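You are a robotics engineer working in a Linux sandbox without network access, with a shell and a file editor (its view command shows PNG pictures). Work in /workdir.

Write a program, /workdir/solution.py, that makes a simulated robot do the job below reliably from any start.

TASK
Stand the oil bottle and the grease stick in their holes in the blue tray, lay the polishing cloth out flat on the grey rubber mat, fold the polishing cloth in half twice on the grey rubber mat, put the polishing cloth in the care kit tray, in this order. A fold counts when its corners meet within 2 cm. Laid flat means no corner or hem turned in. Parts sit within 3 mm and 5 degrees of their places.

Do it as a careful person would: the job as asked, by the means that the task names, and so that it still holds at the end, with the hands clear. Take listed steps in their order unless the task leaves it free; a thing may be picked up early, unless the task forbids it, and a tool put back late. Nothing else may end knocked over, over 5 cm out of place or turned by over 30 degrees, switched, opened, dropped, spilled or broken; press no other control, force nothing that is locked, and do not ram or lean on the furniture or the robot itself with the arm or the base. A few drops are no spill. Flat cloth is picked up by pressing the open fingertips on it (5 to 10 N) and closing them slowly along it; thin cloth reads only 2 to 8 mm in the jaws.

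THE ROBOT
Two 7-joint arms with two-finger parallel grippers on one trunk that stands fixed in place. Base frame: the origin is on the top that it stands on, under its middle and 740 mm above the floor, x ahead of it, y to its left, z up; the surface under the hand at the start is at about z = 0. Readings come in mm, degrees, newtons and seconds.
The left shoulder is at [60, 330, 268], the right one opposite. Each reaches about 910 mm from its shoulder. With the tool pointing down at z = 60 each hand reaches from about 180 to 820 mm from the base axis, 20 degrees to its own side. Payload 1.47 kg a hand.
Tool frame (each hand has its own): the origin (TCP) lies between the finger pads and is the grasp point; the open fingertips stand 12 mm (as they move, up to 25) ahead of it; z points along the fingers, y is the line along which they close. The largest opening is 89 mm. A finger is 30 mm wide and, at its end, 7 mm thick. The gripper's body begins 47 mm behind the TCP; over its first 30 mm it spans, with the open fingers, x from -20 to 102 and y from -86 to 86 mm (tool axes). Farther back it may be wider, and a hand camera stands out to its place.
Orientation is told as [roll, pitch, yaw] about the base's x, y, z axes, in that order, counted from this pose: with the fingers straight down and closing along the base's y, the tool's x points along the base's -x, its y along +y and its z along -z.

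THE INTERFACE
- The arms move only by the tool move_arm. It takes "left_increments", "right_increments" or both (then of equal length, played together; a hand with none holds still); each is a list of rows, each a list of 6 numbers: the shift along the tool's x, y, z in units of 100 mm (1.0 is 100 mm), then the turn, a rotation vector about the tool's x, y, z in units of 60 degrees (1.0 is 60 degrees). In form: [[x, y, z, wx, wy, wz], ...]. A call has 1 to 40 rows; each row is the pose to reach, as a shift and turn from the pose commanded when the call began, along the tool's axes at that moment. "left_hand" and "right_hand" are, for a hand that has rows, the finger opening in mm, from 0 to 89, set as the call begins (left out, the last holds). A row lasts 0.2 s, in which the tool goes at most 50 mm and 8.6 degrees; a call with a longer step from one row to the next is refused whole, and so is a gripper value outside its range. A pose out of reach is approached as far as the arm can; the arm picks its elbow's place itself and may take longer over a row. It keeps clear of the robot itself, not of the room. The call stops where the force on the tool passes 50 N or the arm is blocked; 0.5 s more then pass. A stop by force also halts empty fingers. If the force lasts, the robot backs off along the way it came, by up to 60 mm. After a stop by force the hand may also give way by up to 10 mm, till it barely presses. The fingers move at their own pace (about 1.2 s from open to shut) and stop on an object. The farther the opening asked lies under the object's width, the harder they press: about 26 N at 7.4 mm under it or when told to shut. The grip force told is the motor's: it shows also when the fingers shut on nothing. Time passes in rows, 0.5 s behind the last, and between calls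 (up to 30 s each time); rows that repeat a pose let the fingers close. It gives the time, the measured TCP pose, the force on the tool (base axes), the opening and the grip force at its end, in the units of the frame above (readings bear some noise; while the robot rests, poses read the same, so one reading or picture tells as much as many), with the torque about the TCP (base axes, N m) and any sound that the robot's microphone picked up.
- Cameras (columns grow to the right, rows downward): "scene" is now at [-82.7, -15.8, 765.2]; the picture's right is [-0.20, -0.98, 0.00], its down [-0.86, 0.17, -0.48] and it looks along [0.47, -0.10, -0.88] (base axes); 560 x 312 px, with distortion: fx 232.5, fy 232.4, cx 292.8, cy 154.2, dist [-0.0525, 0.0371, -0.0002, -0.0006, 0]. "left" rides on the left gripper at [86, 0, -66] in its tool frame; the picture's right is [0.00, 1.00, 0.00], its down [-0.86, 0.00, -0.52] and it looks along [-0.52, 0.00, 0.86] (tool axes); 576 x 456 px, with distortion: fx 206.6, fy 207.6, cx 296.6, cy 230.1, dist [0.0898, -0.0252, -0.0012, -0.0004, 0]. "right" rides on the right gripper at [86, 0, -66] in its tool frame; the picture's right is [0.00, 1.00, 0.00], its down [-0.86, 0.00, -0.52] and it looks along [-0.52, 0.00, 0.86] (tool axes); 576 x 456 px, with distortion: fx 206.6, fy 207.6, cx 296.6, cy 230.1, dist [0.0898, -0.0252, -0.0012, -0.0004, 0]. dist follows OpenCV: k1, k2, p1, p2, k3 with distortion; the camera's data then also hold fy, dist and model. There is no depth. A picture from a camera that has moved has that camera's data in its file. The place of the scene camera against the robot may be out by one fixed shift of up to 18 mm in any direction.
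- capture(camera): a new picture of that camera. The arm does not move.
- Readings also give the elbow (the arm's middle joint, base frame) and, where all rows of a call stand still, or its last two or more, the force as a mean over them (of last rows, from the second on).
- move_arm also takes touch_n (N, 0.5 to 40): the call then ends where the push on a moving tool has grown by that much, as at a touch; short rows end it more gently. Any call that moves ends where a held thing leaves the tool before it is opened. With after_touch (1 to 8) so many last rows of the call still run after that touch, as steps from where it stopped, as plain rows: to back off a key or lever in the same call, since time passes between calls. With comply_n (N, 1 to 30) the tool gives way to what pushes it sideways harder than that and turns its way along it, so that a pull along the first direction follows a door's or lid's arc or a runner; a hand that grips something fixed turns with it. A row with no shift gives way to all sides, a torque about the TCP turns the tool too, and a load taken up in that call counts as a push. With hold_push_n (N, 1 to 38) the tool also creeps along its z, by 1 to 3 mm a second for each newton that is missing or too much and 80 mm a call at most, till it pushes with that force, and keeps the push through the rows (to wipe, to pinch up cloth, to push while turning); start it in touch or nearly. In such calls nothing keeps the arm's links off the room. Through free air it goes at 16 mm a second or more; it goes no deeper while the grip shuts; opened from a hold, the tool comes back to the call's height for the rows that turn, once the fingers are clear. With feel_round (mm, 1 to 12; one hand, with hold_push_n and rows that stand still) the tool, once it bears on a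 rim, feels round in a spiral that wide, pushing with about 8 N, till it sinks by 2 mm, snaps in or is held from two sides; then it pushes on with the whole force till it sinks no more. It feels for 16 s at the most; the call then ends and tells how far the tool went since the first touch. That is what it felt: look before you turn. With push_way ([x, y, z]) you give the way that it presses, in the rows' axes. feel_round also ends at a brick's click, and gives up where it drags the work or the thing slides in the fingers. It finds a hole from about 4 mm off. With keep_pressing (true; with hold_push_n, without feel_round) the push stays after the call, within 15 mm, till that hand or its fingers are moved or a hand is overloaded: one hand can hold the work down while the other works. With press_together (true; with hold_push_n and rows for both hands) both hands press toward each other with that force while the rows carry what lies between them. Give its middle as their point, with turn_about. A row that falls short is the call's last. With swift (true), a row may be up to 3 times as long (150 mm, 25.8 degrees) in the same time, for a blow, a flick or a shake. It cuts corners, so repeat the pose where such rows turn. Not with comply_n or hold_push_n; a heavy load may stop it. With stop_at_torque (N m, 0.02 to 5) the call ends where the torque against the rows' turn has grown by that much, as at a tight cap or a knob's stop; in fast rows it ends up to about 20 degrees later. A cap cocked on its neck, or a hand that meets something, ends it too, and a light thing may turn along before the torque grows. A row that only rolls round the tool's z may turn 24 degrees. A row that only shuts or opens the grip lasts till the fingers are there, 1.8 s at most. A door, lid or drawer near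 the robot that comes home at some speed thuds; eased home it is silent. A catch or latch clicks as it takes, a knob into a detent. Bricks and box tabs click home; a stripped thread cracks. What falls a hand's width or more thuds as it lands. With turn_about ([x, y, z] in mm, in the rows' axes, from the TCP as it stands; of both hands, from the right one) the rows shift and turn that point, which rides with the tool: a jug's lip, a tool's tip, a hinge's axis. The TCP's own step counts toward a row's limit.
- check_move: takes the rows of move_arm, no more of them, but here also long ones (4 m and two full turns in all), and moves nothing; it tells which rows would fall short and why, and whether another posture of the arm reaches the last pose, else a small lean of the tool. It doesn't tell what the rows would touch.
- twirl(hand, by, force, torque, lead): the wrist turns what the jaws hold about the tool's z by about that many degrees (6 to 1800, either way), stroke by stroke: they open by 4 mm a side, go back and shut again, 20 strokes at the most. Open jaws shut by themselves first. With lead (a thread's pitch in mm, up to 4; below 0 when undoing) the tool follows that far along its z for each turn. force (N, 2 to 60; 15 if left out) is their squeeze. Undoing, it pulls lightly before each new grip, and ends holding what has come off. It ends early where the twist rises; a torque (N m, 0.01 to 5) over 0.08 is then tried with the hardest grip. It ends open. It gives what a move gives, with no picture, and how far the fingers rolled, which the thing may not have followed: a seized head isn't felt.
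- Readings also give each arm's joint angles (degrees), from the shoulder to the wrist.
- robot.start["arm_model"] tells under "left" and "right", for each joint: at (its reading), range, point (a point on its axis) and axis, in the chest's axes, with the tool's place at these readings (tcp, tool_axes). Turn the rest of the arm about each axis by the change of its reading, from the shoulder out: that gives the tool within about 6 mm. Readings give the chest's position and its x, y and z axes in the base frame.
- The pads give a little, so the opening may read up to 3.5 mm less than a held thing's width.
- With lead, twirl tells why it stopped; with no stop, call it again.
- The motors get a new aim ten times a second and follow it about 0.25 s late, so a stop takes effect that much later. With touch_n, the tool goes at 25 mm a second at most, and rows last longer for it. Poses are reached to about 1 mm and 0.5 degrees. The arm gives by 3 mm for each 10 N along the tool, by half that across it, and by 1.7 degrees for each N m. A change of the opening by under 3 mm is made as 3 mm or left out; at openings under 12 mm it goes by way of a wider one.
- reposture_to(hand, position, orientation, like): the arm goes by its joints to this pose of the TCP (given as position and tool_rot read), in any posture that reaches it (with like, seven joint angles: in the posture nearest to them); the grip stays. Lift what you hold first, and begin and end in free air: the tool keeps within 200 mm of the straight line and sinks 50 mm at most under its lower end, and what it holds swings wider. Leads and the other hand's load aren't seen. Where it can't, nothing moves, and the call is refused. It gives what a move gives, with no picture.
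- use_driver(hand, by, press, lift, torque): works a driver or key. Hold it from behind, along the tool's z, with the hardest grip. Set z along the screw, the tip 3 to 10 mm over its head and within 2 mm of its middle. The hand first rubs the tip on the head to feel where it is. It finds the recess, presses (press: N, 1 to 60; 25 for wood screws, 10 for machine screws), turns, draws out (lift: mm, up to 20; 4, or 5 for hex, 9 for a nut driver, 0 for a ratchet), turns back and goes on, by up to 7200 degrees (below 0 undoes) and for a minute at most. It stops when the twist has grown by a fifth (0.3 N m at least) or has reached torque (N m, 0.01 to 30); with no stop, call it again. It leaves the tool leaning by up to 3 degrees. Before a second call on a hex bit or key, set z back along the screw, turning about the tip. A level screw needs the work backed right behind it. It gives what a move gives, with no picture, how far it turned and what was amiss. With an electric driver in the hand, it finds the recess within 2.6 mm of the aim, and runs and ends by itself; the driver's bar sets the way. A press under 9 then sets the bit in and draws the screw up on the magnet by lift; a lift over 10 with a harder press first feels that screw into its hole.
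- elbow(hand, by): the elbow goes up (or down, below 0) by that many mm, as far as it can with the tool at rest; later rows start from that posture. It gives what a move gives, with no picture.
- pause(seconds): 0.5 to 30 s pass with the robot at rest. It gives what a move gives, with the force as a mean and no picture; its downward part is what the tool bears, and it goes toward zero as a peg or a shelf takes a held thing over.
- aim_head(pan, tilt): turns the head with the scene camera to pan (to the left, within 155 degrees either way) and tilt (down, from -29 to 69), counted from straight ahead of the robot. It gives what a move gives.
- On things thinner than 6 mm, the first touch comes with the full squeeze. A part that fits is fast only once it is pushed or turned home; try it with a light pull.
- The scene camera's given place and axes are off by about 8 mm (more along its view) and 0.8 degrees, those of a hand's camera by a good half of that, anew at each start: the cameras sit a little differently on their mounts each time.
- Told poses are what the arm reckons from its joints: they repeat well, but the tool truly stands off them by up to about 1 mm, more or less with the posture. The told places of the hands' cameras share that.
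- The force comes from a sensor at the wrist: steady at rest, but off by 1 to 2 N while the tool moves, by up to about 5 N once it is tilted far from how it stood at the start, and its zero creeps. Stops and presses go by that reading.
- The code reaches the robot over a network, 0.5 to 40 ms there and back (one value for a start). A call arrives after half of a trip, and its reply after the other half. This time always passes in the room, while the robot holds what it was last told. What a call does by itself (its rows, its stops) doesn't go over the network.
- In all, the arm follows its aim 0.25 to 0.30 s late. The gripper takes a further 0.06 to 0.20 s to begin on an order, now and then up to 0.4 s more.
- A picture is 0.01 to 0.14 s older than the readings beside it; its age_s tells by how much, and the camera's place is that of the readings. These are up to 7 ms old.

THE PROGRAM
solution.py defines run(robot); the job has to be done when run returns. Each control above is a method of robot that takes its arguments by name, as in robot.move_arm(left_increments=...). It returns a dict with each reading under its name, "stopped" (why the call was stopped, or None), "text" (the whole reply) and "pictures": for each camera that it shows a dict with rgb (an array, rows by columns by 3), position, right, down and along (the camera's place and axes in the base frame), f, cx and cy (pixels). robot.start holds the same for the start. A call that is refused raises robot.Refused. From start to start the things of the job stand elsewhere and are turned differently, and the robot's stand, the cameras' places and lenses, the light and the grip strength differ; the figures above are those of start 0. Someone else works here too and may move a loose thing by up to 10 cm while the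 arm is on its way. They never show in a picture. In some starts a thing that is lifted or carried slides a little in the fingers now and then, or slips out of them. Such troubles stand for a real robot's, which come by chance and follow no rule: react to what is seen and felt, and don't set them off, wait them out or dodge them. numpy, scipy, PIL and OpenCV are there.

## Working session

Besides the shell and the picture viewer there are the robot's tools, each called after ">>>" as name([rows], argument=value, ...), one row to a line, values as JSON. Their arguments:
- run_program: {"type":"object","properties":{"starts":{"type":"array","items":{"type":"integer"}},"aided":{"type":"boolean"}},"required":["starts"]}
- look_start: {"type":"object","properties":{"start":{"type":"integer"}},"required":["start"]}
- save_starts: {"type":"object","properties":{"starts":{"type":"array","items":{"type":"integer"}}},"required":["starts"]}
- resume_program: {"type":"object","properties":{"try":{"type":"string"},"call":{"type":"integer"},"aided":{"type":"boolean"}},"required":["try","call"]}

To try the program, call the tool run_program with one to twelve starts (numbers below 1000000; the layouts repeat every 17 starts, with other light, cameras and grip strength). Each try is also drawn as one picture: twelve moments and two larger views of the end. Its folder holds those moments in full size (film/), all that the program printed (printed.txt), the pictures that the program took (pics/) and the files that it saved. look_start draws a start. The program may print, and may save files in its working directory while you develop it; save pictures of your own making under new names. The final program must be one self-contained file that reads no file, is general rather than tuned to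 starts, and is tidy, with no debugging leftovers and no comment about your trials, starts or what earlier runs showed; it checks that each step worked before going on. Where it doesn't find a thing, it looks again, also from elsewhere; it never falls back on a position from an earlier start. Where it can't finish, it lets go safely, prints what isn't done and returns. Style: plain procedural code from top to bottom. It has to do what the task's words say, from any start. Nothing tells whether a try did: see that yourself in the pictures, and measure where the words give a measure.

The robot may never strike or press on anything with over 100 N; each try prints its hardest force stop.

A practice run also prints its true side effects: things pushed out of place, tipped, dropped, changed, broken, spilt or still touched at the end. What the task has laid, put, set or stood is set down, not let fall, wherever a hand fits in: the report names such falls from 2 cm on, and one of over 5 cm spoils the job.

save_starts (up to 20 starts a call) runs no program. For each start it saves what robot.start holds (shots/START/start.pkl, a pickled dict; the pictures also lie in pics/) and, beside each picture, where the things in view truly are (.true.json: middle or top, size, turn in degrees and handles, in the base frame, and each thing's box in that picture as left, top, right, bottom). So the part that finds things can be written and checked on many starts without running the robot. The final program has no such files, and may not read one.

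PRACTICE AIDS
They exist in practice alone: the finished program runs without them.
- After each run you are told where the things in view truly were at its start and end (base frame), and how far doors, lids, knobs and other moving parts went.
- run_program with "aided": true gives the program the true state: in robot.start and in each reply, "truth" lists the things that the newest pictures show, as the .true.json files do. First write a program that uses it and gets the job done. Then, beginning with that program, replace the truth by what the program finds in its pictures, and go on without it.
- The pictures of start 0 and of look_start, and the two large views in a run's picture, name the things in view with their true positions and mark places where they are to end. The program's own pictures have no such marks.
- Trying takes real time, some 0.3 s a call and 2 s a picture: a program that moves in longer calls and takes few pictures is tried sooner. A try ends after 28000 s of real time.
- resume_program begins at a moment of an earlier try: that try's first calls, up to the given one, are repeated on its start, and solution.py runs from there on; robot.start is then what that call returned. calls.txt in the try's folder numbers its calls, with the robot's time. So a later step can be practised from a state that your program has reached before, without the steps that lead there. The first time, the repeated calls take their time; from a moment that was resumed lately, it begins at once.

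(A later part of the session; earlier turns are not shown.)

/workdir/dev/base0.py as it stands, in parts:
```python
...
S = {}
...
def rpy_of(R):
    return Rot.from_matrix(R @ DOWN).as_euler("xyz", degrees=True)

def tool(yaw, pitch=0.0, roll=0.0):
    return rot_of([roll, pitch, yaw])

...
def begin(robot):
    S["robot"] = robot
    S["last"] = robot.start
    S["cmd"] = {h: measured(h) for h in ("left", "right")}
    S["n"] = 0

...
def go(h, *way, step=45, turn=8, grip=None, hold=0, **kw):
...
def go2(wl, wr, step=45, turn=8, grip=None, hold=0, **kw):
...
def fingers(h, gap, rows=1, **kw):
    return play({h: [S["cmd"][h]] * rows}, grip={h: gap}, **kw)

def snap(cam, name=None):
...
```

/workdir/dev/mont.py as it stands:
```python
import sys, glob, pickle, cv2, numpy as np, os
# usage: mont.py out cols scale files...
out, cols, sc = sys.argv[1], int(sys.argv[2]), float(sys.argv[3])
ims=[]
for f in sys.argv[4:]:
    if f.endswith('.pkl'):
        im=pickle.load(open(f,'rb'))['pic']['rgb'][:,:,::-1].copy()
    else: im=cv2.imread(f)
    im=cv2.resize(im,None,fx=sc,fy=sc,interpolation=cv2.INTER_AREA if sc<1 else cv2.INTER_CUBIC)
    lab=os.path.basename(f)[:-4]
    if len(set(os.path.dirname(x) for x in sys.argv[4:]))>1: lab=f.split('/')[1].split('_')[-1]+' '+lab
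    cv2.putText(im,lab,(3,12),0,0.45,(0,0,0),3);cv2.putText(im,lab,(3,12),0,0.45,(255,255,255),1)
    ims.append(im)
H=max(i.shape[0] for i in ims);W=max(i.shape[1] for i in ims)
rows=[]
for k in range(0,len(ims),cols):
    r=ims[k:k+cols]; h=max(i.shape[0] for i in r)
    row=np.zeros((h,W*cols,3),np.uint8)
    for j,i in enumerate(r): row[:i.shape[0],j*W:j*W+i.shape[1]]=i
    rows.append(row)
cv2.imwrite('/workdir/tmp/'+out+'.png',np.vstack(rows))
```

View /workdir/tmp/a.png

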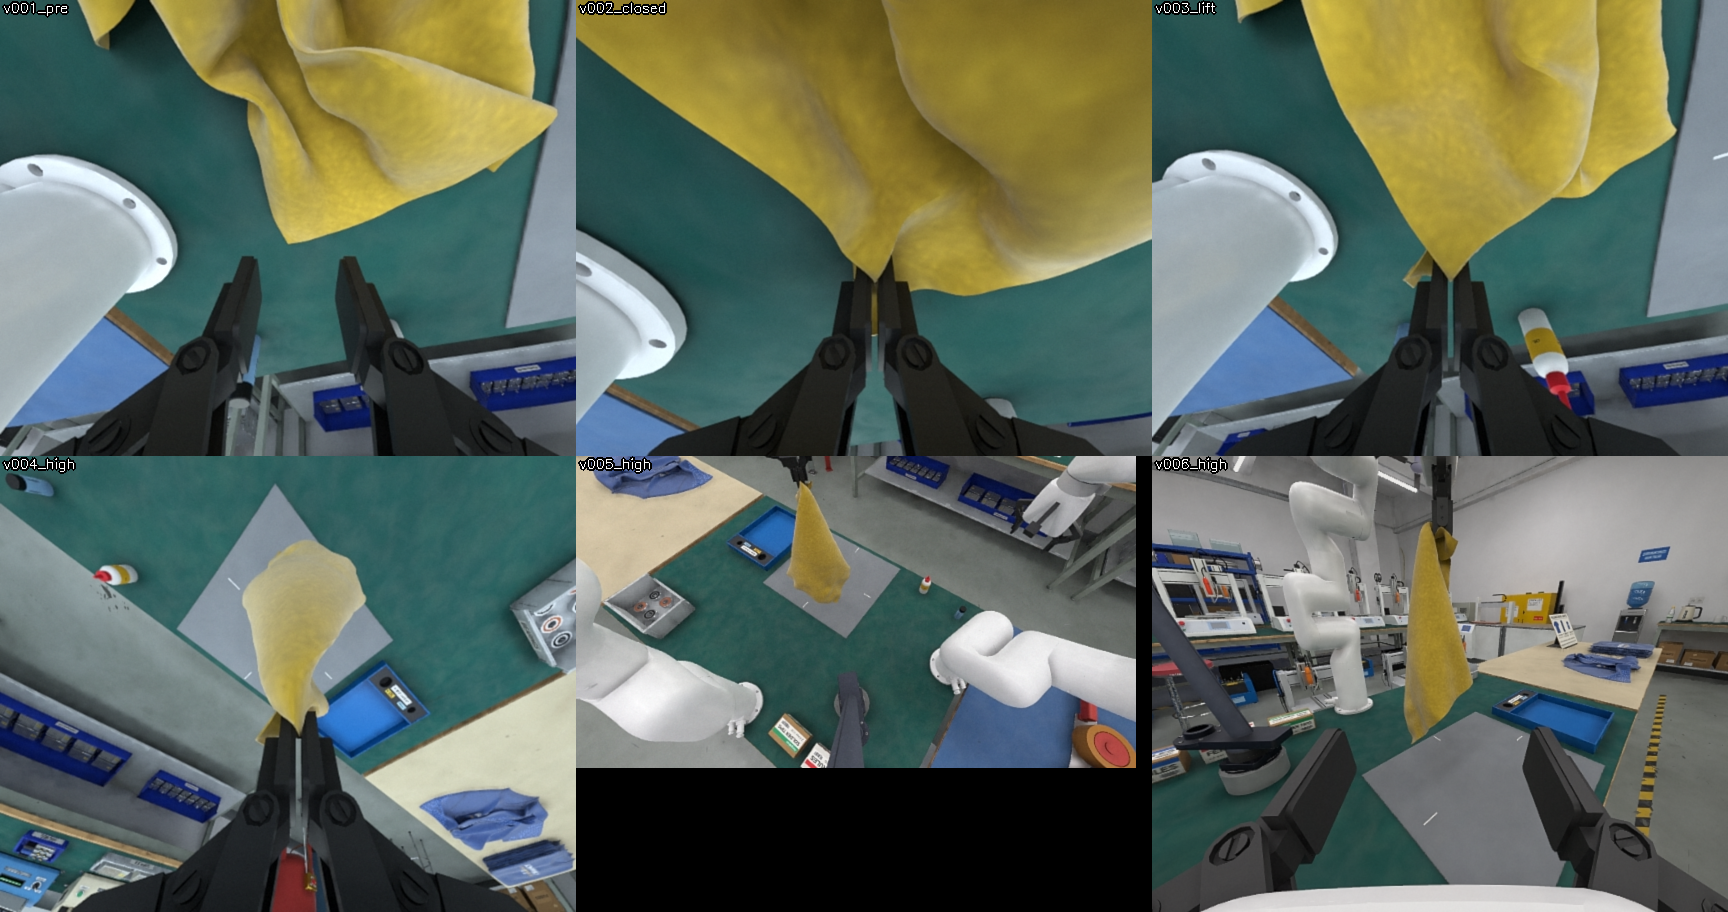

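```bash
cd /workdir
cd dev; cat >> base0.py <<'EOF'

def cl(tag=""):
    for t in S["last"].get("truth") or []:
        if t["name"] == "polishing cloth":
            print(tag, "t=%.1f" % S["last"]["t"], "corners", np.array(t["own_corners"]).astype(int).tolist(), "top", t["top_z"], "open", t["lies_open"])
            return np.array(t["own_corners"])

def sh(h, tag=""):
    r = S["last"]
    print(tag, h, "t", r.get("t"), r.get(h + "_position"), r.get(h + "_tool_rot"), "F", r.get(h + "_contact_force"), "gap", r.get(h + "_finger_gap"), r.get(h + "_grasp_force"), (r["stopped"] or "")[:70])

SHO = {"left": np.array([60, 330.0]), "right": np.array([60, -330.0])}
def azim(h, p):
    d = np.array(p[:2]) - SHO[h]
    return np.degrees(np.arctan2(d[1], d[0]))

def pick_yaw(h, p, yaw, period=180):
    sg = 1 if h == "left" else -1
    cur = rpy_of(S["cmd"][h][1])[2]
    az = azim(h, p)
    c = [yaw + k * period for k in range(-4, 5) if 20 < sg * (yaw + k * period - az) < 340]
    return min(c, key=lambda y: abs(sg * (y - az) - 90))

def pinch(h, p, yaw, gap=40, z0=3, push=7):
    go(h, ([p[0], p[1], 70], tool(yaw)), grip=gap)
    go(h, [p[0], p[1], z0 + 34])
    go(h, [p[0], p[1], z0 + 15], step=5, touch_n=3); sh(h, "touch")
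    fingers(h, 0, rows=2, hold_push_n=push); sh(h, "closed")
EOF
cat > e3.py <<'EOF'
def run(robot):
    begin(robot)
    T=time.time()
    c = cl("start")
    go2([([300, -50, 250], tool(20))], [([400, -380, 300], tool(-40))])
    p = c[2] * 0.6 + c[3] * 0.4
    p[:2] -= 5
    pinch("left", p, 10, z0=0)
    go("left", [p[0], p[1], 200], [300, -130, 400], step=40, hold=2); cl("hang"); sh("left")
    go("left", [330, -120, 330], ([480, 100, 100], tool(40)), [560, 200, 60], step=40); cl("laid"); sh("left")
    go("right", ([400, -80, 300], tool(-20)))
    snap("right", "laid1")
    c = cl("laid")
    pl = S["cmd"]["left"][0]
    k = np.argmax(np.linalg.norm(c[:, :2] - pl[:2], axis=1))
    A = c[k]; d = pl[:2] - A[:2]; L = np.linalg.norm(d); d /= L
    q = A[:2] + 22 * d
    yaw = pick_yaw("right", q, np.degrees(np.arctan2(d[1], d[0])) + 90)
    go("right", ([q[0], q[1], 150], tool(yaw)))
    pinch("right", q, yaw)
    snap("right", "pinched")
    m = np.array([450, 0]); 
    W = L - 70
    u = np.array([0.0, 1.0])
    def pair(m, z, W): return [np.r_[m + u * W / 2, z]], [np.r_[m - u * W / 2, z]]
    dy = 90 - np.degrees(np.arctan2(d[1], d[0]))
    Rl = tool(40 + dy); Rr = tool(yaw + dy)
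    a, b = pair(np.array([600, 0]), 340, W)
    go2([pl + [0, 0, 150], (a[0], Rl)], [np.r_[q, 180], (b[0], Rr)], step=40); cl("up"); sh("left"); sh("right")
    for i in range(8):
        W += 10
        r = go2(*pair(np.array([600, 0]), 340, W), hold=2)
        print(W, r["left_mean force"], r["right_mean force"], r["left_finger_gap"], r["right_finger_gap"])
        if abs(r["left_mean force"][1] - r["right_mean force"][1]) > 4: break
    snap("scene", "hang")
    a, b = pair(np.array([600, 0]), 310, W); a2, b2 = pair(np.array([330, 0]), 45, W)
    go2(a + a2, b + b2, step=30); cl("laid")
    snap("scene", "laid")
    fingers("left", 50)
    go("left", S["cmd"]["left"][0] + [0, 0, 100], ([480, 120, 300], tool(10)))
    snap("left", "laid"); cl("laid")
    print("real", time.time()-T)
EOF
cat base0.py e3.py > ../solution.py
```

```text
(no output)
```

>>> run_program(starts=[0,7,10], aided=true)

```text
start 0: the program ran to its end; ended at 47 s after 30 calls; force stops 0; side effects: ck cloth is still touched; picture: runs/005_start0/film.png
truly, at the start (base frame, mm): rail oil bottle middle [362.0, -334.0, 47.0], turned -113.0 degrees; grease stick middle [228.0, -424.0, 32.0], turned -62.0 degrees; polishing cloth middle [166.0, -133.0, 21.0], its own corners [[68.0, -195.0, 1.0], [131.0, -88.0, 1.0], [266.0, -163.0, 1.0], [211.0, -272.0, 1.0]], 29% lying open; grey rubber mat top [491.0, 4.0, 3.0], turned 45.0 degrees; care kit tray top [767.0, 223.0, 4.0], turned 45.0 degrees
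truly, at the end (base frame, mm): rail oil bottle middle [362.0, -334.0, 47.0], turned -113.0 degrees; grease stick middle [228.0, -424.0, 32.0], turned -62.0 degrees; polishing cloth middle [363.0, 7.0, 17.0], its own corners [[335.0, -58.0, 4.0], [328.0, -189.0, 8.0], [511.0, 56.0, 4.0], [338.0, 120.0, 16.0]], 38% lying open; grey rubber mat top [491.0, 4.0, 3.0], turned 45.0 degrees; care kit tray top [767.0, 223.0, 4.0], turned 45.0 degrees; care kit tray middle [746.0, 244.0, 15.0], turned 45.0 degrees
start t=0.0 corners [[68, -195, 1], [131, -88, 1], [266, -163, 1], [211, -272, 1]] top 68.0 open 0.29
touch left t 6.4 [239.4, -212.8, 26.0] [0.0, 0.2, 9.9] F [0.5, 0.2, 0.4] gap 40.0 0.1 stopped in row 4 (left hand): the force on the tool changed by as much
closed left t 8.1 [239.4, -214.1, 26.2] [-0.3, -0.1, 9.9] F [-0.1, 0.2, 7.0] gap 2.5 26.0 
hang t=12.1 corners [[264, -164, 92], [253, -121, 1], [376, -50, 145], [267, -138, 331]] top 381.0 open 0.15
 left t 12.1 [300.1, -129.3, 394.1] [0.1, 0.0, 10.0] F [0.3, -0.1, -0.7] gap 2.5 25.7 
laid t=15.7 corners [[316, 14, 6], [351, -86, 4], [457, 52, 4], [528, 170, 7]] top 47.0 open 0.44
 left t 15.7 [559.1, 202.1, 54.9] [0.3, -0.1, 40.0] F [-0.2, -0.5, 0.0] gap 2.5 26.1 
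laid t=18.5 corners [[316, 14, 6], [351, -86, 4], [457, 52, 4], [528, 170, 7]] top 47.0 open 0.44
touch right t 23.7 [365.1, -67.8, 29.5] [0.2, -0.2, -36.2] F [0.0, -0.3, 1.1] gap 39.6 0.0 stopped in row 4 (right hand): the force on the tool changed by as muc
closed right t 26.2 [365.9, -66.1, 29.5] [0.3, 0.0, -36.4] F [0.4, 0.3, 5.7] gap 2.5 26.0 
up t=29.3 corners [[534, -97, 164], [599, -147, 302], [614, 54, 111], [592, 111, 269]] top 320.0 open 0.3
 left t 29.3 [598.8, 142.9, 333.7] [0.1, -0.2, 76.2] F [0.2, -0.1, -0.3] gap 2.5 26.0 
 right t 29.3 [599.7, -142.3, 335.5] [-0.4, 0.3, 0.0] F [0.1, -0.1, 0.1] gap 2.5 26.0 
294.22732813830163 [0.18, 0.1, -0.45] [0.31, 0.03, -0.04] 2.5 2.5
304.22732813830163 [0.01, -0.21, -0.27] [0.3, -0.03, 0.03] 2.5 2.5
314.22732813830163 [0.07, -0.58, -0.53] [0.33, 0.21, 0.08] 2.5 2.5
324.22732813830163 [0.13, 0.05, -0.33] [0.13, 0.08, -0.02] 2.5 2.5
334.22732813830163 [0.05, -0.21, -0.26] [0.28, 0.01, -0.08] 2.5 2.5
344.22732813830163 [0.27, -0.35, -0.31] [0.22, 0.21, -0.16] 2.5 2.5
354.22732813830163 [0.2, -0.65, -0.02] [-0.08, 0.44, -0.07] 2.5 2.5
364.22732813830163 [0.2, -0.87, -0.23] [0.09, 0.69, -0.2] 2.5 2.5
laid t=42.1 corners [[335, -58, 4], [328, -189, 8], [512, 58, 4], [345, 140, 8]] top 36.0 open 0.38
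laid t=46.7 corners [[335, -58, 4], [328, -189, 8], [511, 56, 4], [338, 120, 16]] top 40.0 open 0.38
real 169.97193241119385

start 7: the program ran to its end; ended at 54 s after 30 calls; force stops 0; side effects: ck cloth is still touched; picture: runs/005_start7/film.png
truly, at the start (base frame, mm): rail oil bottle middle [389.0, -267.0, 47.0], turned 133.0 degrees; grease stick middle [273.0, -380.0, 32.0], turned -116.0 degrees; polishing cloth middle [200.0, -181.0, 23.0], its own corners [[94.0, -222.0, 1.0], [164.0, -114.0, 1.0], [308.0, -204.0, 1.0], [315.0, -289.0, 1.0]], 29% lying open; grey rubber mat top [491.0, 4.0, 3.0], turned 45.0 degrees; care kit tray top [767.0, 223.0, 4.0], turned 45.0 degrees; care kit tray middle [746.0, 244.0, 15.0], turned 45.0 degrees
truly, at the end (base frame, mm): rail oil bottle middle [389.0, -267.0, 47.0], turned 133.0 degrees; grease stick middle [273.0, -380.0, 32.0], turned -116.0 degrees; polishing cloth middle [382.0, -22.0, 10.0], its own corners [[499.0, -81.0, 4.0], [382.0, -216.0, 1.0], [512.0, 67.0, 7.0], [355.0, 171.0, 1.0]], 48% lying open; grey rubber mat top [491.0, 4.0, 3.0], turned 45.0 degrees; care kit tray top [767.0, 223.0, 4.0], turned 45.0 degrees; care kit tray middle [746.0, 244.0, 15.0], turned 45.0 degrees
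start t=0.0 corners [[94, -222, 1], [164, -114, 1], [308, -204, 1], [315, -289, 1]] top 71.0 open 0.29
touch left t 6.6 [306.7, -242.4, 26.4] [-0.1, -0.2, 10.2] F [0.1, -0.1, 0.8] gap 40.7 0.1 stopped in row 4 (left hand): the force on the tool changed by as much
closed left t 9.9 [307.0, -244.0, 26.5] [-0.2, -0.3, 9.8] F [-0.3, 1.5, 7.5] gap 2.4 28.4 
hang t=13.8 corners [[281, -125, 92], [197, -115, 1], [346, -180, 110], [307, -135, 335]] top 384.0 open 0.16
 left t 13.8 [299.8, -129.7, 393.8] [0.1, -0.2, 9.8] F [0.0, -0.2, -0.2] gap 2.4 27.6 
laid t=17.4 corners [[385, -49, 4], [289, -38, 5], [499, -35, 4], [570, 182, 8]] top 45.0 open 0.36
 left t 17.4 [558.3, 200.6, 54.3] [0.2, 0.2, 40.0] F [-0.2, -0.5, -0.2] gap 2.4 28.0 
laid t=20.1 corners [[385, -49, 4], [289, -38, 5], [499, -35, 4], [570, 183, 8]] top 44.0 open 0.36
touch right t 26.1 [306.9, -22.6, 31.0] [0.3, 0.1, -49.0] F [-0.1, -0.2, 2.2] gap 40.0 0.4 stopped in row 4 (right hand): the force on the tool changed by as muc
closed right t 31.8 [308.1, -21.1, 30.8] [0.3, 0.2, -48.8] F [1.9, 0.4, 5.8] gap 3.3 6.5 
up t=35.0 corners [[640, -104, 145], [598, -194, 250], [663, 67, 66], [608, 152, 274]] top 326.0 open 0.24
 left t 35.0 [599.5, 145.9, 332.5] [0.2, 0.1, 88.8] F [0.2, -0.1, -0.3] gap 2.4 27.4 
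 right t 35.0 [598.9, -146.1, 334.6] [-0.1, 0.3, -0.3] F [-0.1, 0.5, -0.4] gap 3.3 5.5 
300.672982076562 [0.12, -0.16, -0.31] [0.02, -0.01, -0.14] 2.4 3.3
310.672982076562 [0.19, -0.07, -0.24] [0.06, 0.16, -0.12] 2.4 3.3
320.672982076562 [0.19, -0.2, -0.22] [-0.05, 0.04, -0.06] 2.4 3.3
330.672982076562 [0.11, -0.23, -0.25] [0.11, 0.17, -0.24] 2.4 3.3
340.672982076562 [0.15, -0.39, -0.26] [0.07, 0.29, 0.1] 2.4 3.3
350.672982076562 [0.13, -1.14, -0.24] [0.0, 0.94, 0.09] 2.4 3.3
360.672982076562 [0.19, -1.88, -0.28] [-0.08, 1.72, -0.12] 2.4 3.3
370.672982076562 [0.25, -3.33, -0.2] [-0.18, 3.37, 0.02] 2.4 3.3
laid t=48.5 corners [[494, -79, 4], [382, -216, 1], [511, 67, 6], [360, 193, 1]] top 34.0 open 0.47
laid t=54.0 corners [[499, -81, 4], [382, -216, 1], [512, 67, 7], [355, 171, 1]] top 33.0 open 0.48
real 192.79125380516052

start 10: the program ran to its end; ended at 47 s after 30 calls; force stops 0; side effects: ck cloth is still touched; picture: runs/005_start10/film.png
truly, at the start (base frame, mm): rail oil bottle middle [284.0, -412.0, 47.0], turned 117.0 degrees; grease stick middle [319.0, -365.0, 32.0], turned -125.0 degrees; polishing cloth middle [210.0, -163.0, 17.0], its own corners [[133.0, -238.0, 1.0], [137.0, -117.0, 1.0], [326.0, -133.0, 3.0], [357.0, -206.0, 1.0]], 31% lying open; grey rubber mat top [491.0, 4.0, 3.0], turned 45.0 degrees; care kit tray top [767.0, 223.0, 4.0], turned 45.0 degrees; care kit tray middle [746.0, 244.0, 15.0], turned 45.0 degrees
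truly, at the end (base frame, mm): rail oil bottle middle [284.0, -412.0, 47.0], turned 117.0 degrees; grease stick middle [319.0, -365.0, 32.0], turned -125.0 degrees; polishing cloth middle [366.0, -12.0, 13.0], its own corners [[486.0, -58.0, 4.0], [326.0, -200.0, 15.0], [509.0, 20.0, 4.0], [351.0, 188.0, 1.0]], 43% lying open; grey rubber mat top [491.0, 4.0, 3.0], turned 45.0 degrees; care kit tray top [767.0, 223.0, 4.0], turned 45.0 degrees; care kit tray middle [746.0, 244.0, 15.0], turned 45.0 degrees
start t=0.0 corners [[133, -238, 1], [137, -117, 1], [326, -133, 3], [357, -206, 1]] top 56.0 open 0.31
touch left t 6.1 [333.8, -167.9, 26.6] [0.0, 0.0, 10.0] F [0.0, -0.1, 0.3] gap 40.0 0.0 stopped in row 3 (left hand): the force on the tool changed by as much
closed left t 8.4 [334.8, -169.2, 26.6] [-0.4, -0.2, 10.0] F [0.3, -1.0, 6.2] gap 2.2 27.7 
hang t=11.6 corners [[294, -146, 93], [190, -133, 1], [341, -180, 108], [319, -153, 349]] top 385.0 open 0.15
 left t 11.6 [300.6, -130.8, 394.9] [0.1, -0.1, 9.9] F [0.2, 0.2, -0.4] gap 2.2 27.7 
laid t=15.2 corners [[415, -26, 7], [303, -84, 5], [476, -39, 4], [577, 193, 4]] top 45.0 open 0.34
 left t 15.2 [559.1, 201.3, 55.6] [0.4, -0.2, 39.8] F [0.0, -0.3, 0.1] gap 2.2 27.9 
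laid t=17.9 corners [[415, -26, 7], [303, -84, 5], [476, -39, 4], [577, 193, 4]] top 45.0 open 0.35
touch right t 23.6 [316.7, -67.4, 30.8] [0.3, 0.1, -42.0] F [-0.3, -1.0, 2.4] gap 39.6 0.1 stopped in row 3 (right hand): the force on the tool changed by as muc
closed right t 25.6 [318.8, -64.6, 32.5] [0.6, 0.4, -42.0] F [-0.5, 1.4, 8.5] gap 5.9 20.5 
up t=28.9 corners [[580, -82, 139], [597, -158, 308], [620, 24, 79], [620, 165, 282]] top 324.0 open 0.21
 left t 28.9 [598.9, 154.9, 335.0] [0.1, -0.7, 81.7] F [-0.2, 0.0, -0.2] gap 2.2 28.5 
 right t 28.9 [599.1, -156.5, 335.4] [-0.6, 0.3, 0.0] F [-0.3, -0.4, -0.4] gap 3.0 12.3 
323.020887158912 [0.02, 0.08, -0.38] [-0.44, -0.24, -0.43] 2.2 3.0
333.020887158912 [0.1, 0.02, -0.48] [-0.42, -0.14, -0.48] 2.2 3.0
343.020887158912 [-0.14, 0.02, -0.28] [-0.25, 0.12, -0.49] 2.2 3.0
353.020887158912 [-0.2, -0.12, -0.33] [-0.46, 0.07, -0.58] 2.2 3.0
363.020887158912 [-0.07, -0.34, -0.31] [-0.38, 0.08, -0.29] 2.2 3.0
373.020887158912 [-0.03, -0.04, -0.37] [-0.71, 0.47, -0.35] 2.2 3.0
383.020887158912 [0.04, -0.22, -0.23] [-0.57, 0.47, -0.19] 2.2 3.0
393.020887158912 [0.04, -0.59, -0.29] [-0.44, 0.67, -0.51] 2.2 3.0
laid t=41.7 corners [[486, -58, 4], [326, -200, 15], [510, 23, 4], [358, 209, 1]] top 39.0 open 0.42
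laid t=46.5 corners [[486, -58, 4], [326, -200, 15], [509, 20, 4], [351, 188, 1]] top 38.0 open 0.43
real 159.48345065116882
```

```bash
cd /workdir; R=$(ls -d runs/* | tail -3); echo $R; python3 dev/mont.py a 5 0.65 $(for r in $R; do ls $r/v*.pkl; done)
```

```text
runs/005_start0 runs/005_start10 runs/005_start7
```

View /workdir/tmp/a.png

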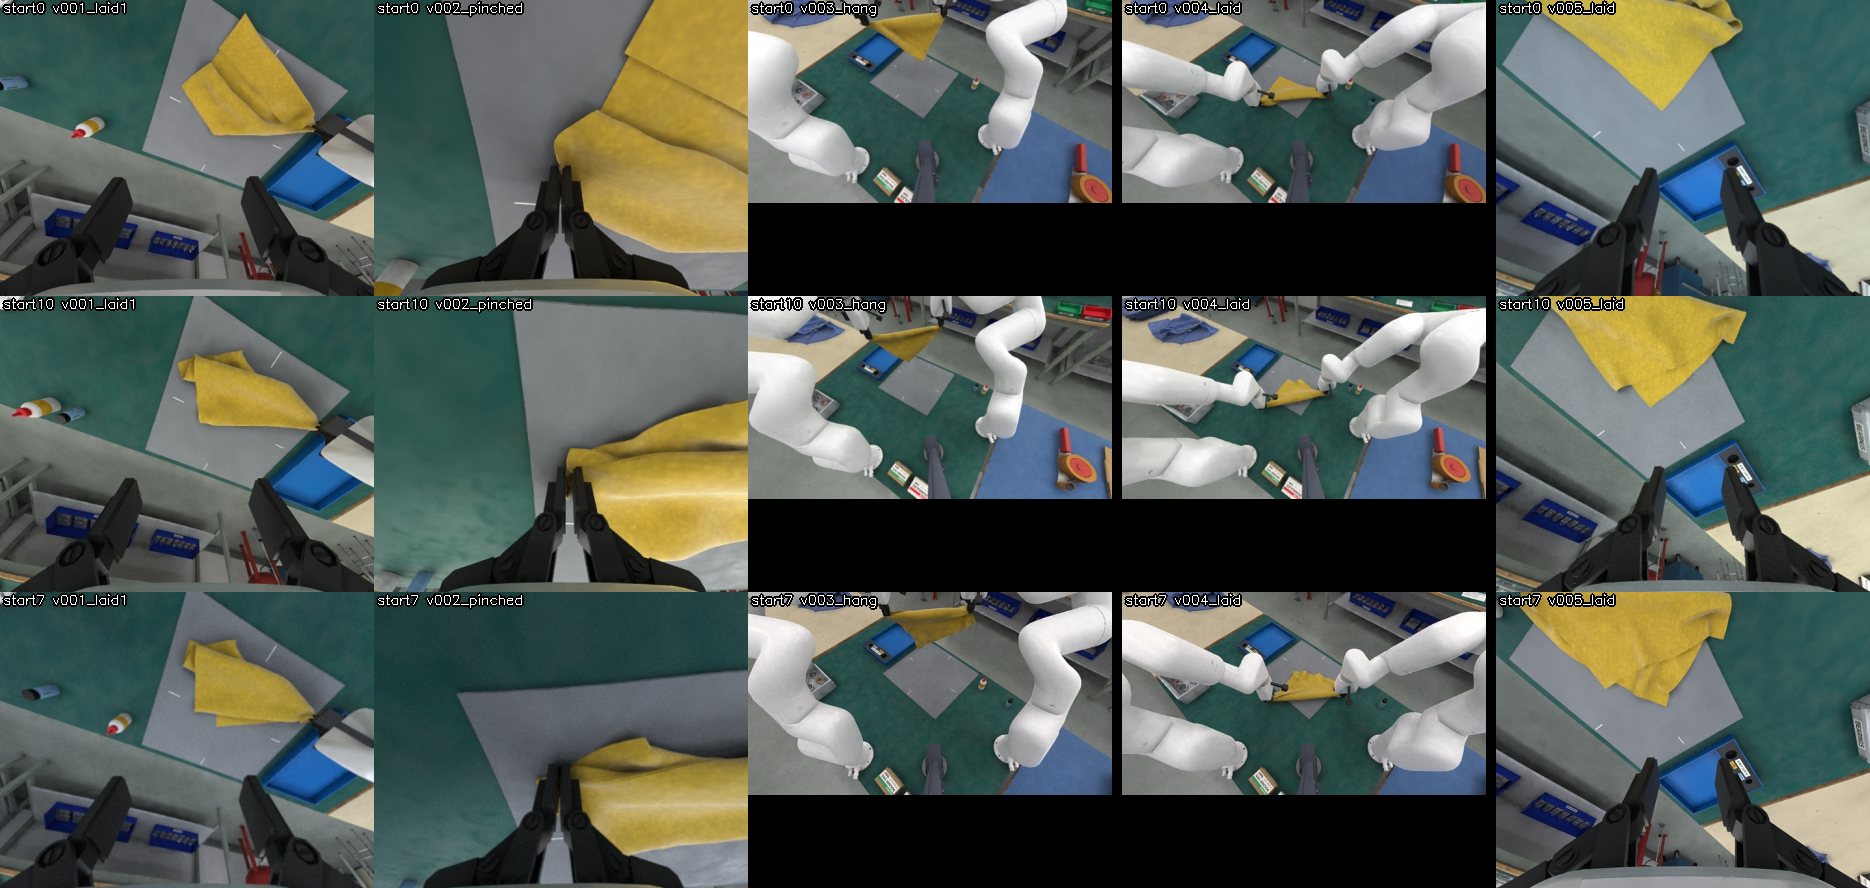

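```bash
cd /workdir/dev; cat > vis0.py <<'EOF'

def project(pic, P):
    d = np.asarray(P, float) - pic["position"]
    z = np.maximum(d @ pic["along"], 1e-3)
    x, y = d @ pic["right"] / z, d @ pic["down"] / z
    k1, k2, p1, p2, k3 = pic["dist"]
    r2 = x * x + y * y
    far = r2 > 3.4
    r2 = np.minimum(r2, 3.4)
    g = 1 + r2 * (k1 + r2 * (k2 + r2 * k3))
    u = pic["f"] * (x * g + 2 * p1 * x * y + p2 * (r2 + 2 * x * x)) + pic["cx"]
    v = pic["fy"] * (y * g + p1 * (r2 + 2 * y * y) + 2 * p2 * x * y) + pic["cy"]
    return np.stack([np.where(far, -1e4, u), np.where(far, -1e4, v)], -1)

def topview(pic, mid, half, z=4.0, res=1.0, img=None):
    n = int(2 * half / res)
    a = (np.arange(n) - (n - 1) / 2) * res
    X, Y = np.meshgrid(mid[0] + a, mid[1] + a, indexing="ij")
    uv = project(pic, np.stack([X, Y, np.full_like(X, z)], -1)).astype(np.float32)
    src = pic["rgb"] if img is None else img
    top = cv2.remap(src, uv[..., 0], uv[..., 1], cv2.INTER_LINEAR)
    return top, np.array([mid[0] + a[0], mid[1] + a[0]])

def yellow(rgb):
    c = rgb.astype(np.float32)
    r, g, b = c[..., 0], c[..., 1], c[..., 2]
    return np.where(g > 0.6 * r, (r - b) / (r + g + b + 30), 0).astype(np.float32)

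def outline(pic, mid, half=330, z=4.0):
    y, org = topview(pic, mid, half, z, img=yellow(pic["rgb"]))
    m = (cv2.GaussianBlur(y, (0, 0), 0.8) > 0.16).astype(np.uint8)
    cs, _ = cv2.findContours(m, cv2.RETR_EXTERNAL, cv2.CHAIN_APPROX_NONE)
    c = max(cs, key=cv2.contourArea)[:, 0, ::-1] + org
    s = np.r_[0, np.cumsum(np.linalg.norm(np.diff(np.vstack([c, c[:1]]), axis=0), axis=1))]
    t = np.arange(0, s[-1], 1.0)
    return np.stack([np.interp(t, s, np.r_[c[:, i], c[0, i]]) for i in (0, 1)], 1)

def tip_near(c, p, reach=25, leg=40):
    n = len(c)
    a, b = np.roll(c, 20, 0) - c, np.roll(c, -20, 0) - c
    cosv = (a * b).sum(1) / np.linalg.norm(a, axis=1) / np.linalg.norm(b, axis=1)
    cosv[np.linalg.norm(c - p[:2], axis=1) > reach] = -2
    i = int(np.argmax(cosv))
    ds = []
    for sg in (1, -1):
        q = c[(i + sg * np.arange(6, leg)) % n]
        d = np.linalg.svd(q - q.mean(0))[2][0]
        ds.append((q.mean(0), d * np.sign(d @ (q[-1] - q[0]))))
    (m1, d1), (m2, d2) = ds
    t = np.linalg.solve(np.c_[d1, -d2], m2 - m1)
    return m1 + t[0] * d1, d1, d2
EOF
cat > tv.py <<'EOF'
# tv.py out cols mid_x mid_y half res files...   top views (x up, y left) with true corners
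import sys,os
exec(open('/workdir/dev/base0.py').read()); exec(open('/workdir/dev/vis0.py').read())
out,cols,mx,my,half,res=sys.argv[1],int(sys.argv[2]),sys.argv[3],sys.argv[4],float(sys.argv[5]),float(sys.argv[6])
ims=[]
for f in sys.argv[7:]:
    d=pickle.load(open(f,'rb')); pic=d['pic']
    tr=[t for t in d.get('truth') or [] if t['name']=='polishing cloth']
    mid=tr[0]['centre'][:2] if mx=='c' else (float(mx),float(my))
    im,org=topview(pic,mid,half,4,res)
    im=im[:,:,::-1].copy()
    if tr:
        for k,c in enumerate(tr[0]['own_corners']):
            p=((np.array(c[:2])-org)/res)[::-1]
            cv2.circle(im,(int(round(p[0])),int(round(p[1]))),5,[(0,0,255),(255,0,0),(255,0,255),(0,0,0)][k],1,cv2.LINE_AA)
    im=im[::-1,::-1].copy()
    lab=f.split('/')[-2]+' '+os.path.basename(f)[:-4]
    cv2.putText(im,lab,(3,12),0,0.45,(0,0,0),3);cv2.putText(im,lab,(3,12),0,0.45,(255,255,255),1)
    ims.append(im)
while len(ims)%cols: ims.append(np.zeros_like(ims[0]))
cv2.imwrite('/workdir/tmp/'+out+'.png',np.vstack([np.hstack(ims[k:k+cols]) for k in range(0,len(ims),cols)]))
EOF
cd ..; python3 dev/tv.py a 3 c c 250 1 runs/005*/v001* runs/005*/v005*; tail -3 runs/005_start0/calls.txt
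```

```text
28 43.7 s move_arm
29 46.7 s move_arm
30 46.7 s capture
```

View /workdir/tmp/a.png

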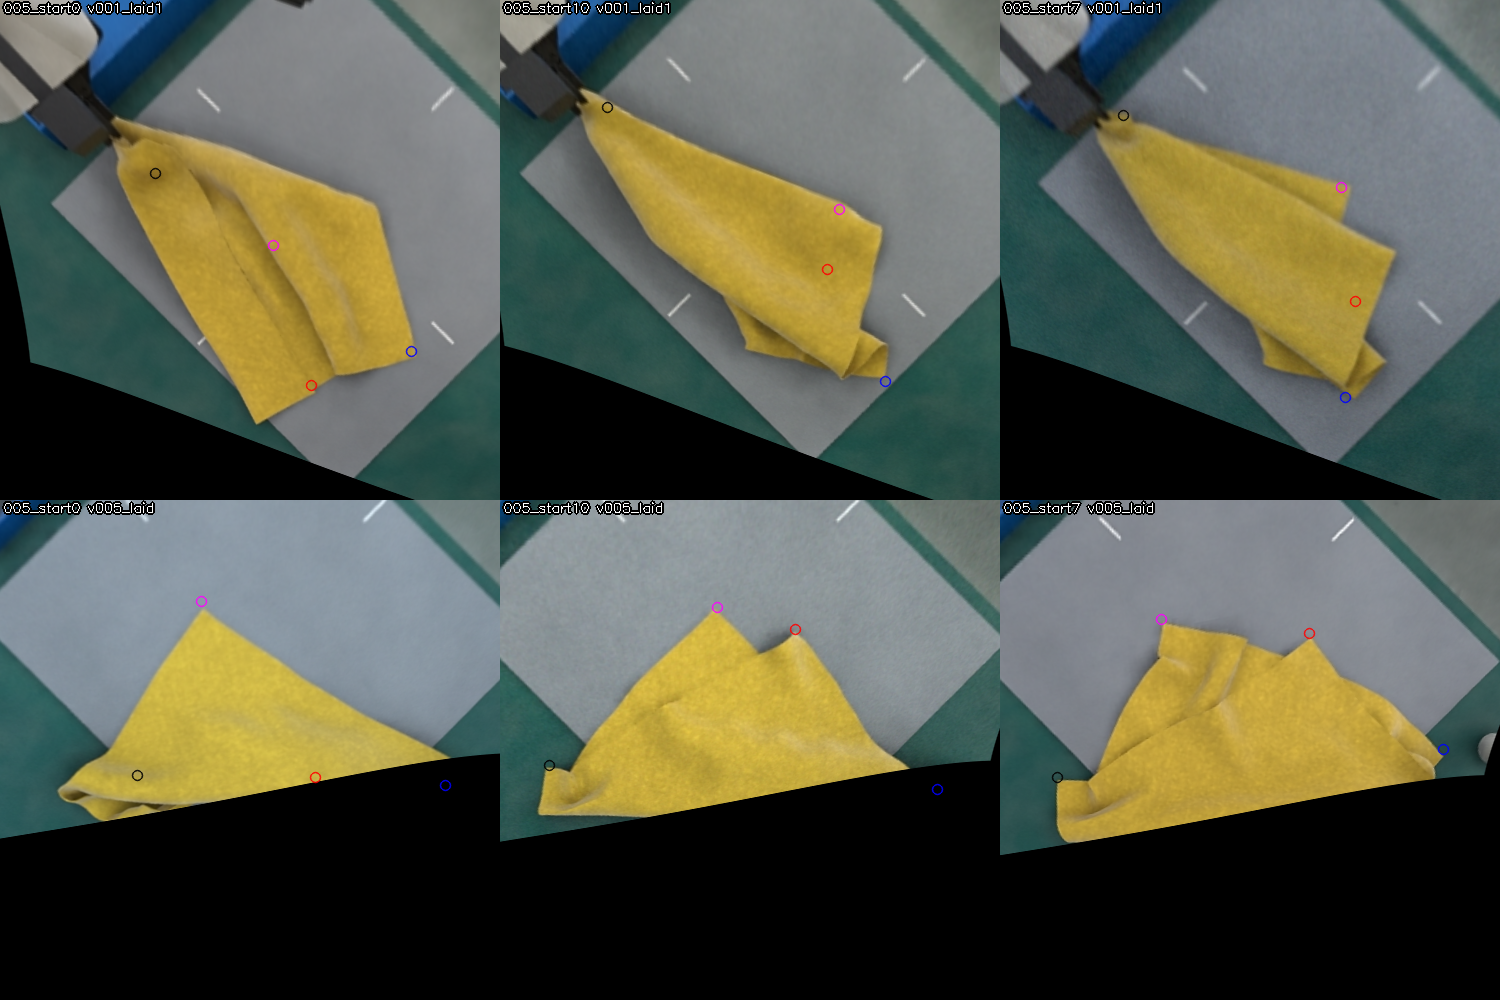

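```bash
cd /workdir/dev; cat >> vis0.py <<'EOF'

def ang(d): return np.degrees(np.arctan2(d[1], d[0]))
def unit(d): return np.array(d, float) / np.linalg.norm(d)
def dirv(a): return np.array([np.cos(np.radians(a)), np.sin(np.radians(a))])
def yaw_now(h): return rpy_of(S["cmd"][h][1])[2]
def pos(h): return S["cmd"][h][0].copy()

def look_at(h, p, height=380, yaw=None, name=None):
    if yaw is None: yaw = azim(h, p) + (30 if h == "left" else -30)
    R = tool(yaw, 22)
    cam = np.array([p[0], p[1], height]) - 0.05 * height * np.r_[dirv(yaw), 0]
    go(h, (cam - R @ np.array([86, 0, -66.0]), R))
    return snap(h, name)
EOF
cat > e4.py <<'EOF'
def run(robot):
    begin(robot)
    T=time.time()
    pic = snap("left"); S["last"]["truth"] = S["truth"]
    c = cl("start")
    tip, d1, d2 = tip_near(outline(pic, [450, 0]), c[2])
    d = unit(d1 + d2); print(tip, d1, d2)
    q = c[2][:2] + 15 * d
    yaw = pick_yaw("left", q, ang(d) + 90)
    go("left", ([q[0], q[1], 150], tool(yaw)))
    pinch("left", q, yaw)
    snap("left", "pinched")
    u = dirv(45); v = dirv(-45); M = np.array([480, 4])
    def pair(s, z, W): return np.r_[M + v * (s - 150) + u * W / 2, z], np.r_[M + v * (s - 150) - u * W / 2, z]
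    W = 240
    a, b = pair(-70, 380, W)
    Rl = tool(pick_yaw("left", a, 180 + 0 + 90)); Rr = tool(pick_yaw("right", b, 90 + 90))
    print(yaw, rpy_of(Rl), rpy_of(Rr))
    go2([np.r_[q, 200], (a, Rl)], [pos("right") + [30, 30, 150], (b, Rr)], step=40); cl("up"); sh("left"); sh("right")
    for i in range(10):
        W += 10
        a, b = pair(-70, 380, W)
        r = go2([a], [b], hold=2)
        f = (np.array(r["right_mean force"]) - r["left_mean force"])[:2] @ u / 2
        print(W, round(f, 2), r["left_finger_gap"], r["right_finger_gap"])
        if f > 1.2: break
    cl("hang")
    snap("scene", "hang")
    W -= 8
    w = [pair(-70, 345, W), pair(0, 290, W), pair(280, 45, W), pair(295, 32, W)]
    go2([x[0] for x in w], [x[1] for x in w], step=30); cl("laid")
    snap("scene", "laid")
    go2([pos("left")], [pos("right")], grip={"left": 40, "right": 40}, hold=4); cl("open")
    go2([pos("left") + [0, 0, 60], pos("left") + [-100, 200, 250]], [pos("right") + [0, 0, 60], pos("right") + [-100, -150, 250]]); cl("up")
    look_at("left", M, name="laid"); cl("laid")
    print("real", time.time()-T)
EOF
cat base0.py vis0.py e4.py > ../solution.py
```

```text
(no output)
```

>>> resume_program(try="runs/005_start0", call=30, aided=true)

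```text
start 0: the program ran to its end; ended at 80 s after 21 calls; force stops 0; side effects: none; picture: runs/006_start0/film.png
truly, at the start (base frame, mm): rail oil bottle middle [362.0, -334.0, 47.0], turned -113.0 degrees; grease stick middle [228.0, -424.0, 32.0], turned -62.0 degrees; polishing cloth middle [166.0, -133.0, 21.0], its own corners [[68.0, -195.0, 1.0], [131.0, -88.0, 1.0], [266.0, -163.0, 1.0], [211.0, -272.0, 1.0]], 29% lying open; grey rubber mat top [491.0, 4.0, 3.0], turned 45.0 degrees; care kit tray top [767.0, 223.0, 4.0], turned 45.0 degrees
truly, at the end (base frame, mm): rail oil bottle middle [362.0, -334.0, 47.0], turned -113.0 degrees; grease stick middle [228.0, -424.0, 32.0], turned -62.0 degrees; polishing cloth middle [480.0, 5.0, 4.0], its own corners [[243.0, 8.0, 4.0], [479.0, -214.0, 4.0], [704.0, 4.0, 4.0], [481.0, 238.0, 4.0]], 99% lying open; grey rubber mat top [491.0, 4.0, 3.0], turned 45.0 degrees; care kit tray top [767.0, 223.0, 4.0], turned 45.0 degrees; care kit tray middle [746.0, 244.0, 15.0], turned 45.0 degrees
start t=46.7 corners [[335, -58, 4], [328, -189, 8], [511, 56, 4], [338, 120, 16]] top 41.0 open 0.38
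[501.79917904  54.42600682] [-0.81381048  0.58113037] [-0.57692198 -0.81679926]
touch left t 52.9 [495.8, 54.7, 29.0] [0.1, -0.3, 99.5] F [-0.2, 0.2, 1.5] gap 40.0 0.3 stopped in row 4 (left hand): the force on the tool changed by as much
closed left t 54.6 [495.0, 52.4, 29.3] [0.3, -0.2, 99.3] F [-5.8, 0.1, 8.7] gap 2.2 25.5 
99.6177863211247 [ 0.  0. 90.] [0. 0. 0.]
up t=58.6 corners [[159, 56, 68], [240, 69, 346], [408, 244, 351], [405, 263, 34]] top 365.0 open 0.17
 left t 58.6 [407.2, 245.6, 376.4] [-0.3, 0.2, 90.6] F [0.2, -0.2, -0.1] gap 2.2 26.1 
 right t 58.6 [239.1, 73.7, 379.9] [0.1, 0.0, -0.2] F [0.1, -0.2, -0.3] gap 2.5 25.9 
250 -0.06 2.2 2.5
260 -0.23 2.2 2.5
270 0.02 2.2 2.5
280 0.04 2.2 2.5
290 0.56 2.2 2.5
300 5.53 2.2 2.5
hang t=66.5 corners [[170, 51, 66], [221, 50, 346], [427, 263, 351], [412, 254, 34]] top 366.0 open 0.12
laid t=70.9 corners [[242, 9, 4], [481, -207, 4], [686, 5, 4], [481, 238, 4]] top 17.0 open 0.99
open t=73.1 corners [[243, 8, 4], [479, -214, 4], [691, 1, 4], [481, 238, 4]] top 18.0 open 0.98
up t=76.3 corners [[243, 8, 4], [479, -214, 4], [704, 4, 4], [481, 238, 4]] top 17.0 open 0.99
laid t=79.5 corners [[243, 8, 4], [479, -214, 4], [704, 4, 4], [481, 238, 4]] top 17.0 open 0.99
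real 88.06493186950684
```

```bash
cd /workdir; R=$(ls -d runs/* | tail -1); echo $R; python3 dev/mont.py a 4 0.8 $(for r in $R; do ls $r/v*.pkl | tail -4; done)
```

```text
runs/006_start0
```

View /workdir/tmp/a.png

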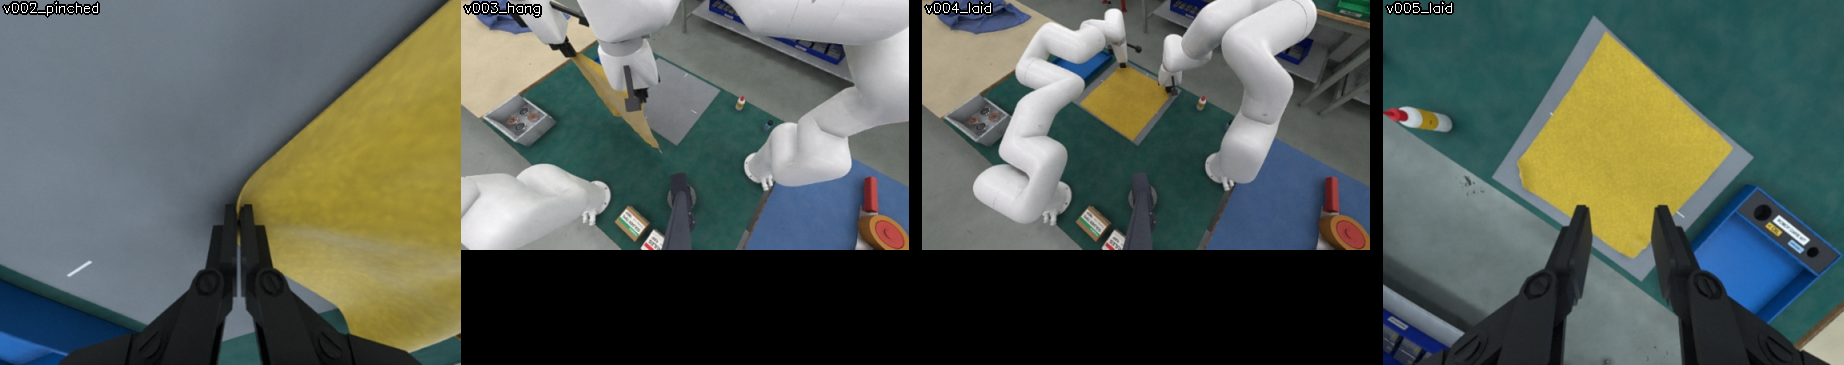

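```bash
cd /workdir
python3 dev/tv.py a 1 c c 260 0.6 runs/006_start0/v005*; tail -3 runs/006_start0/calls.txt
```

```text
49 76.3 s move_arm
50 79.5 s move_arm
51 79.5 s capture
```

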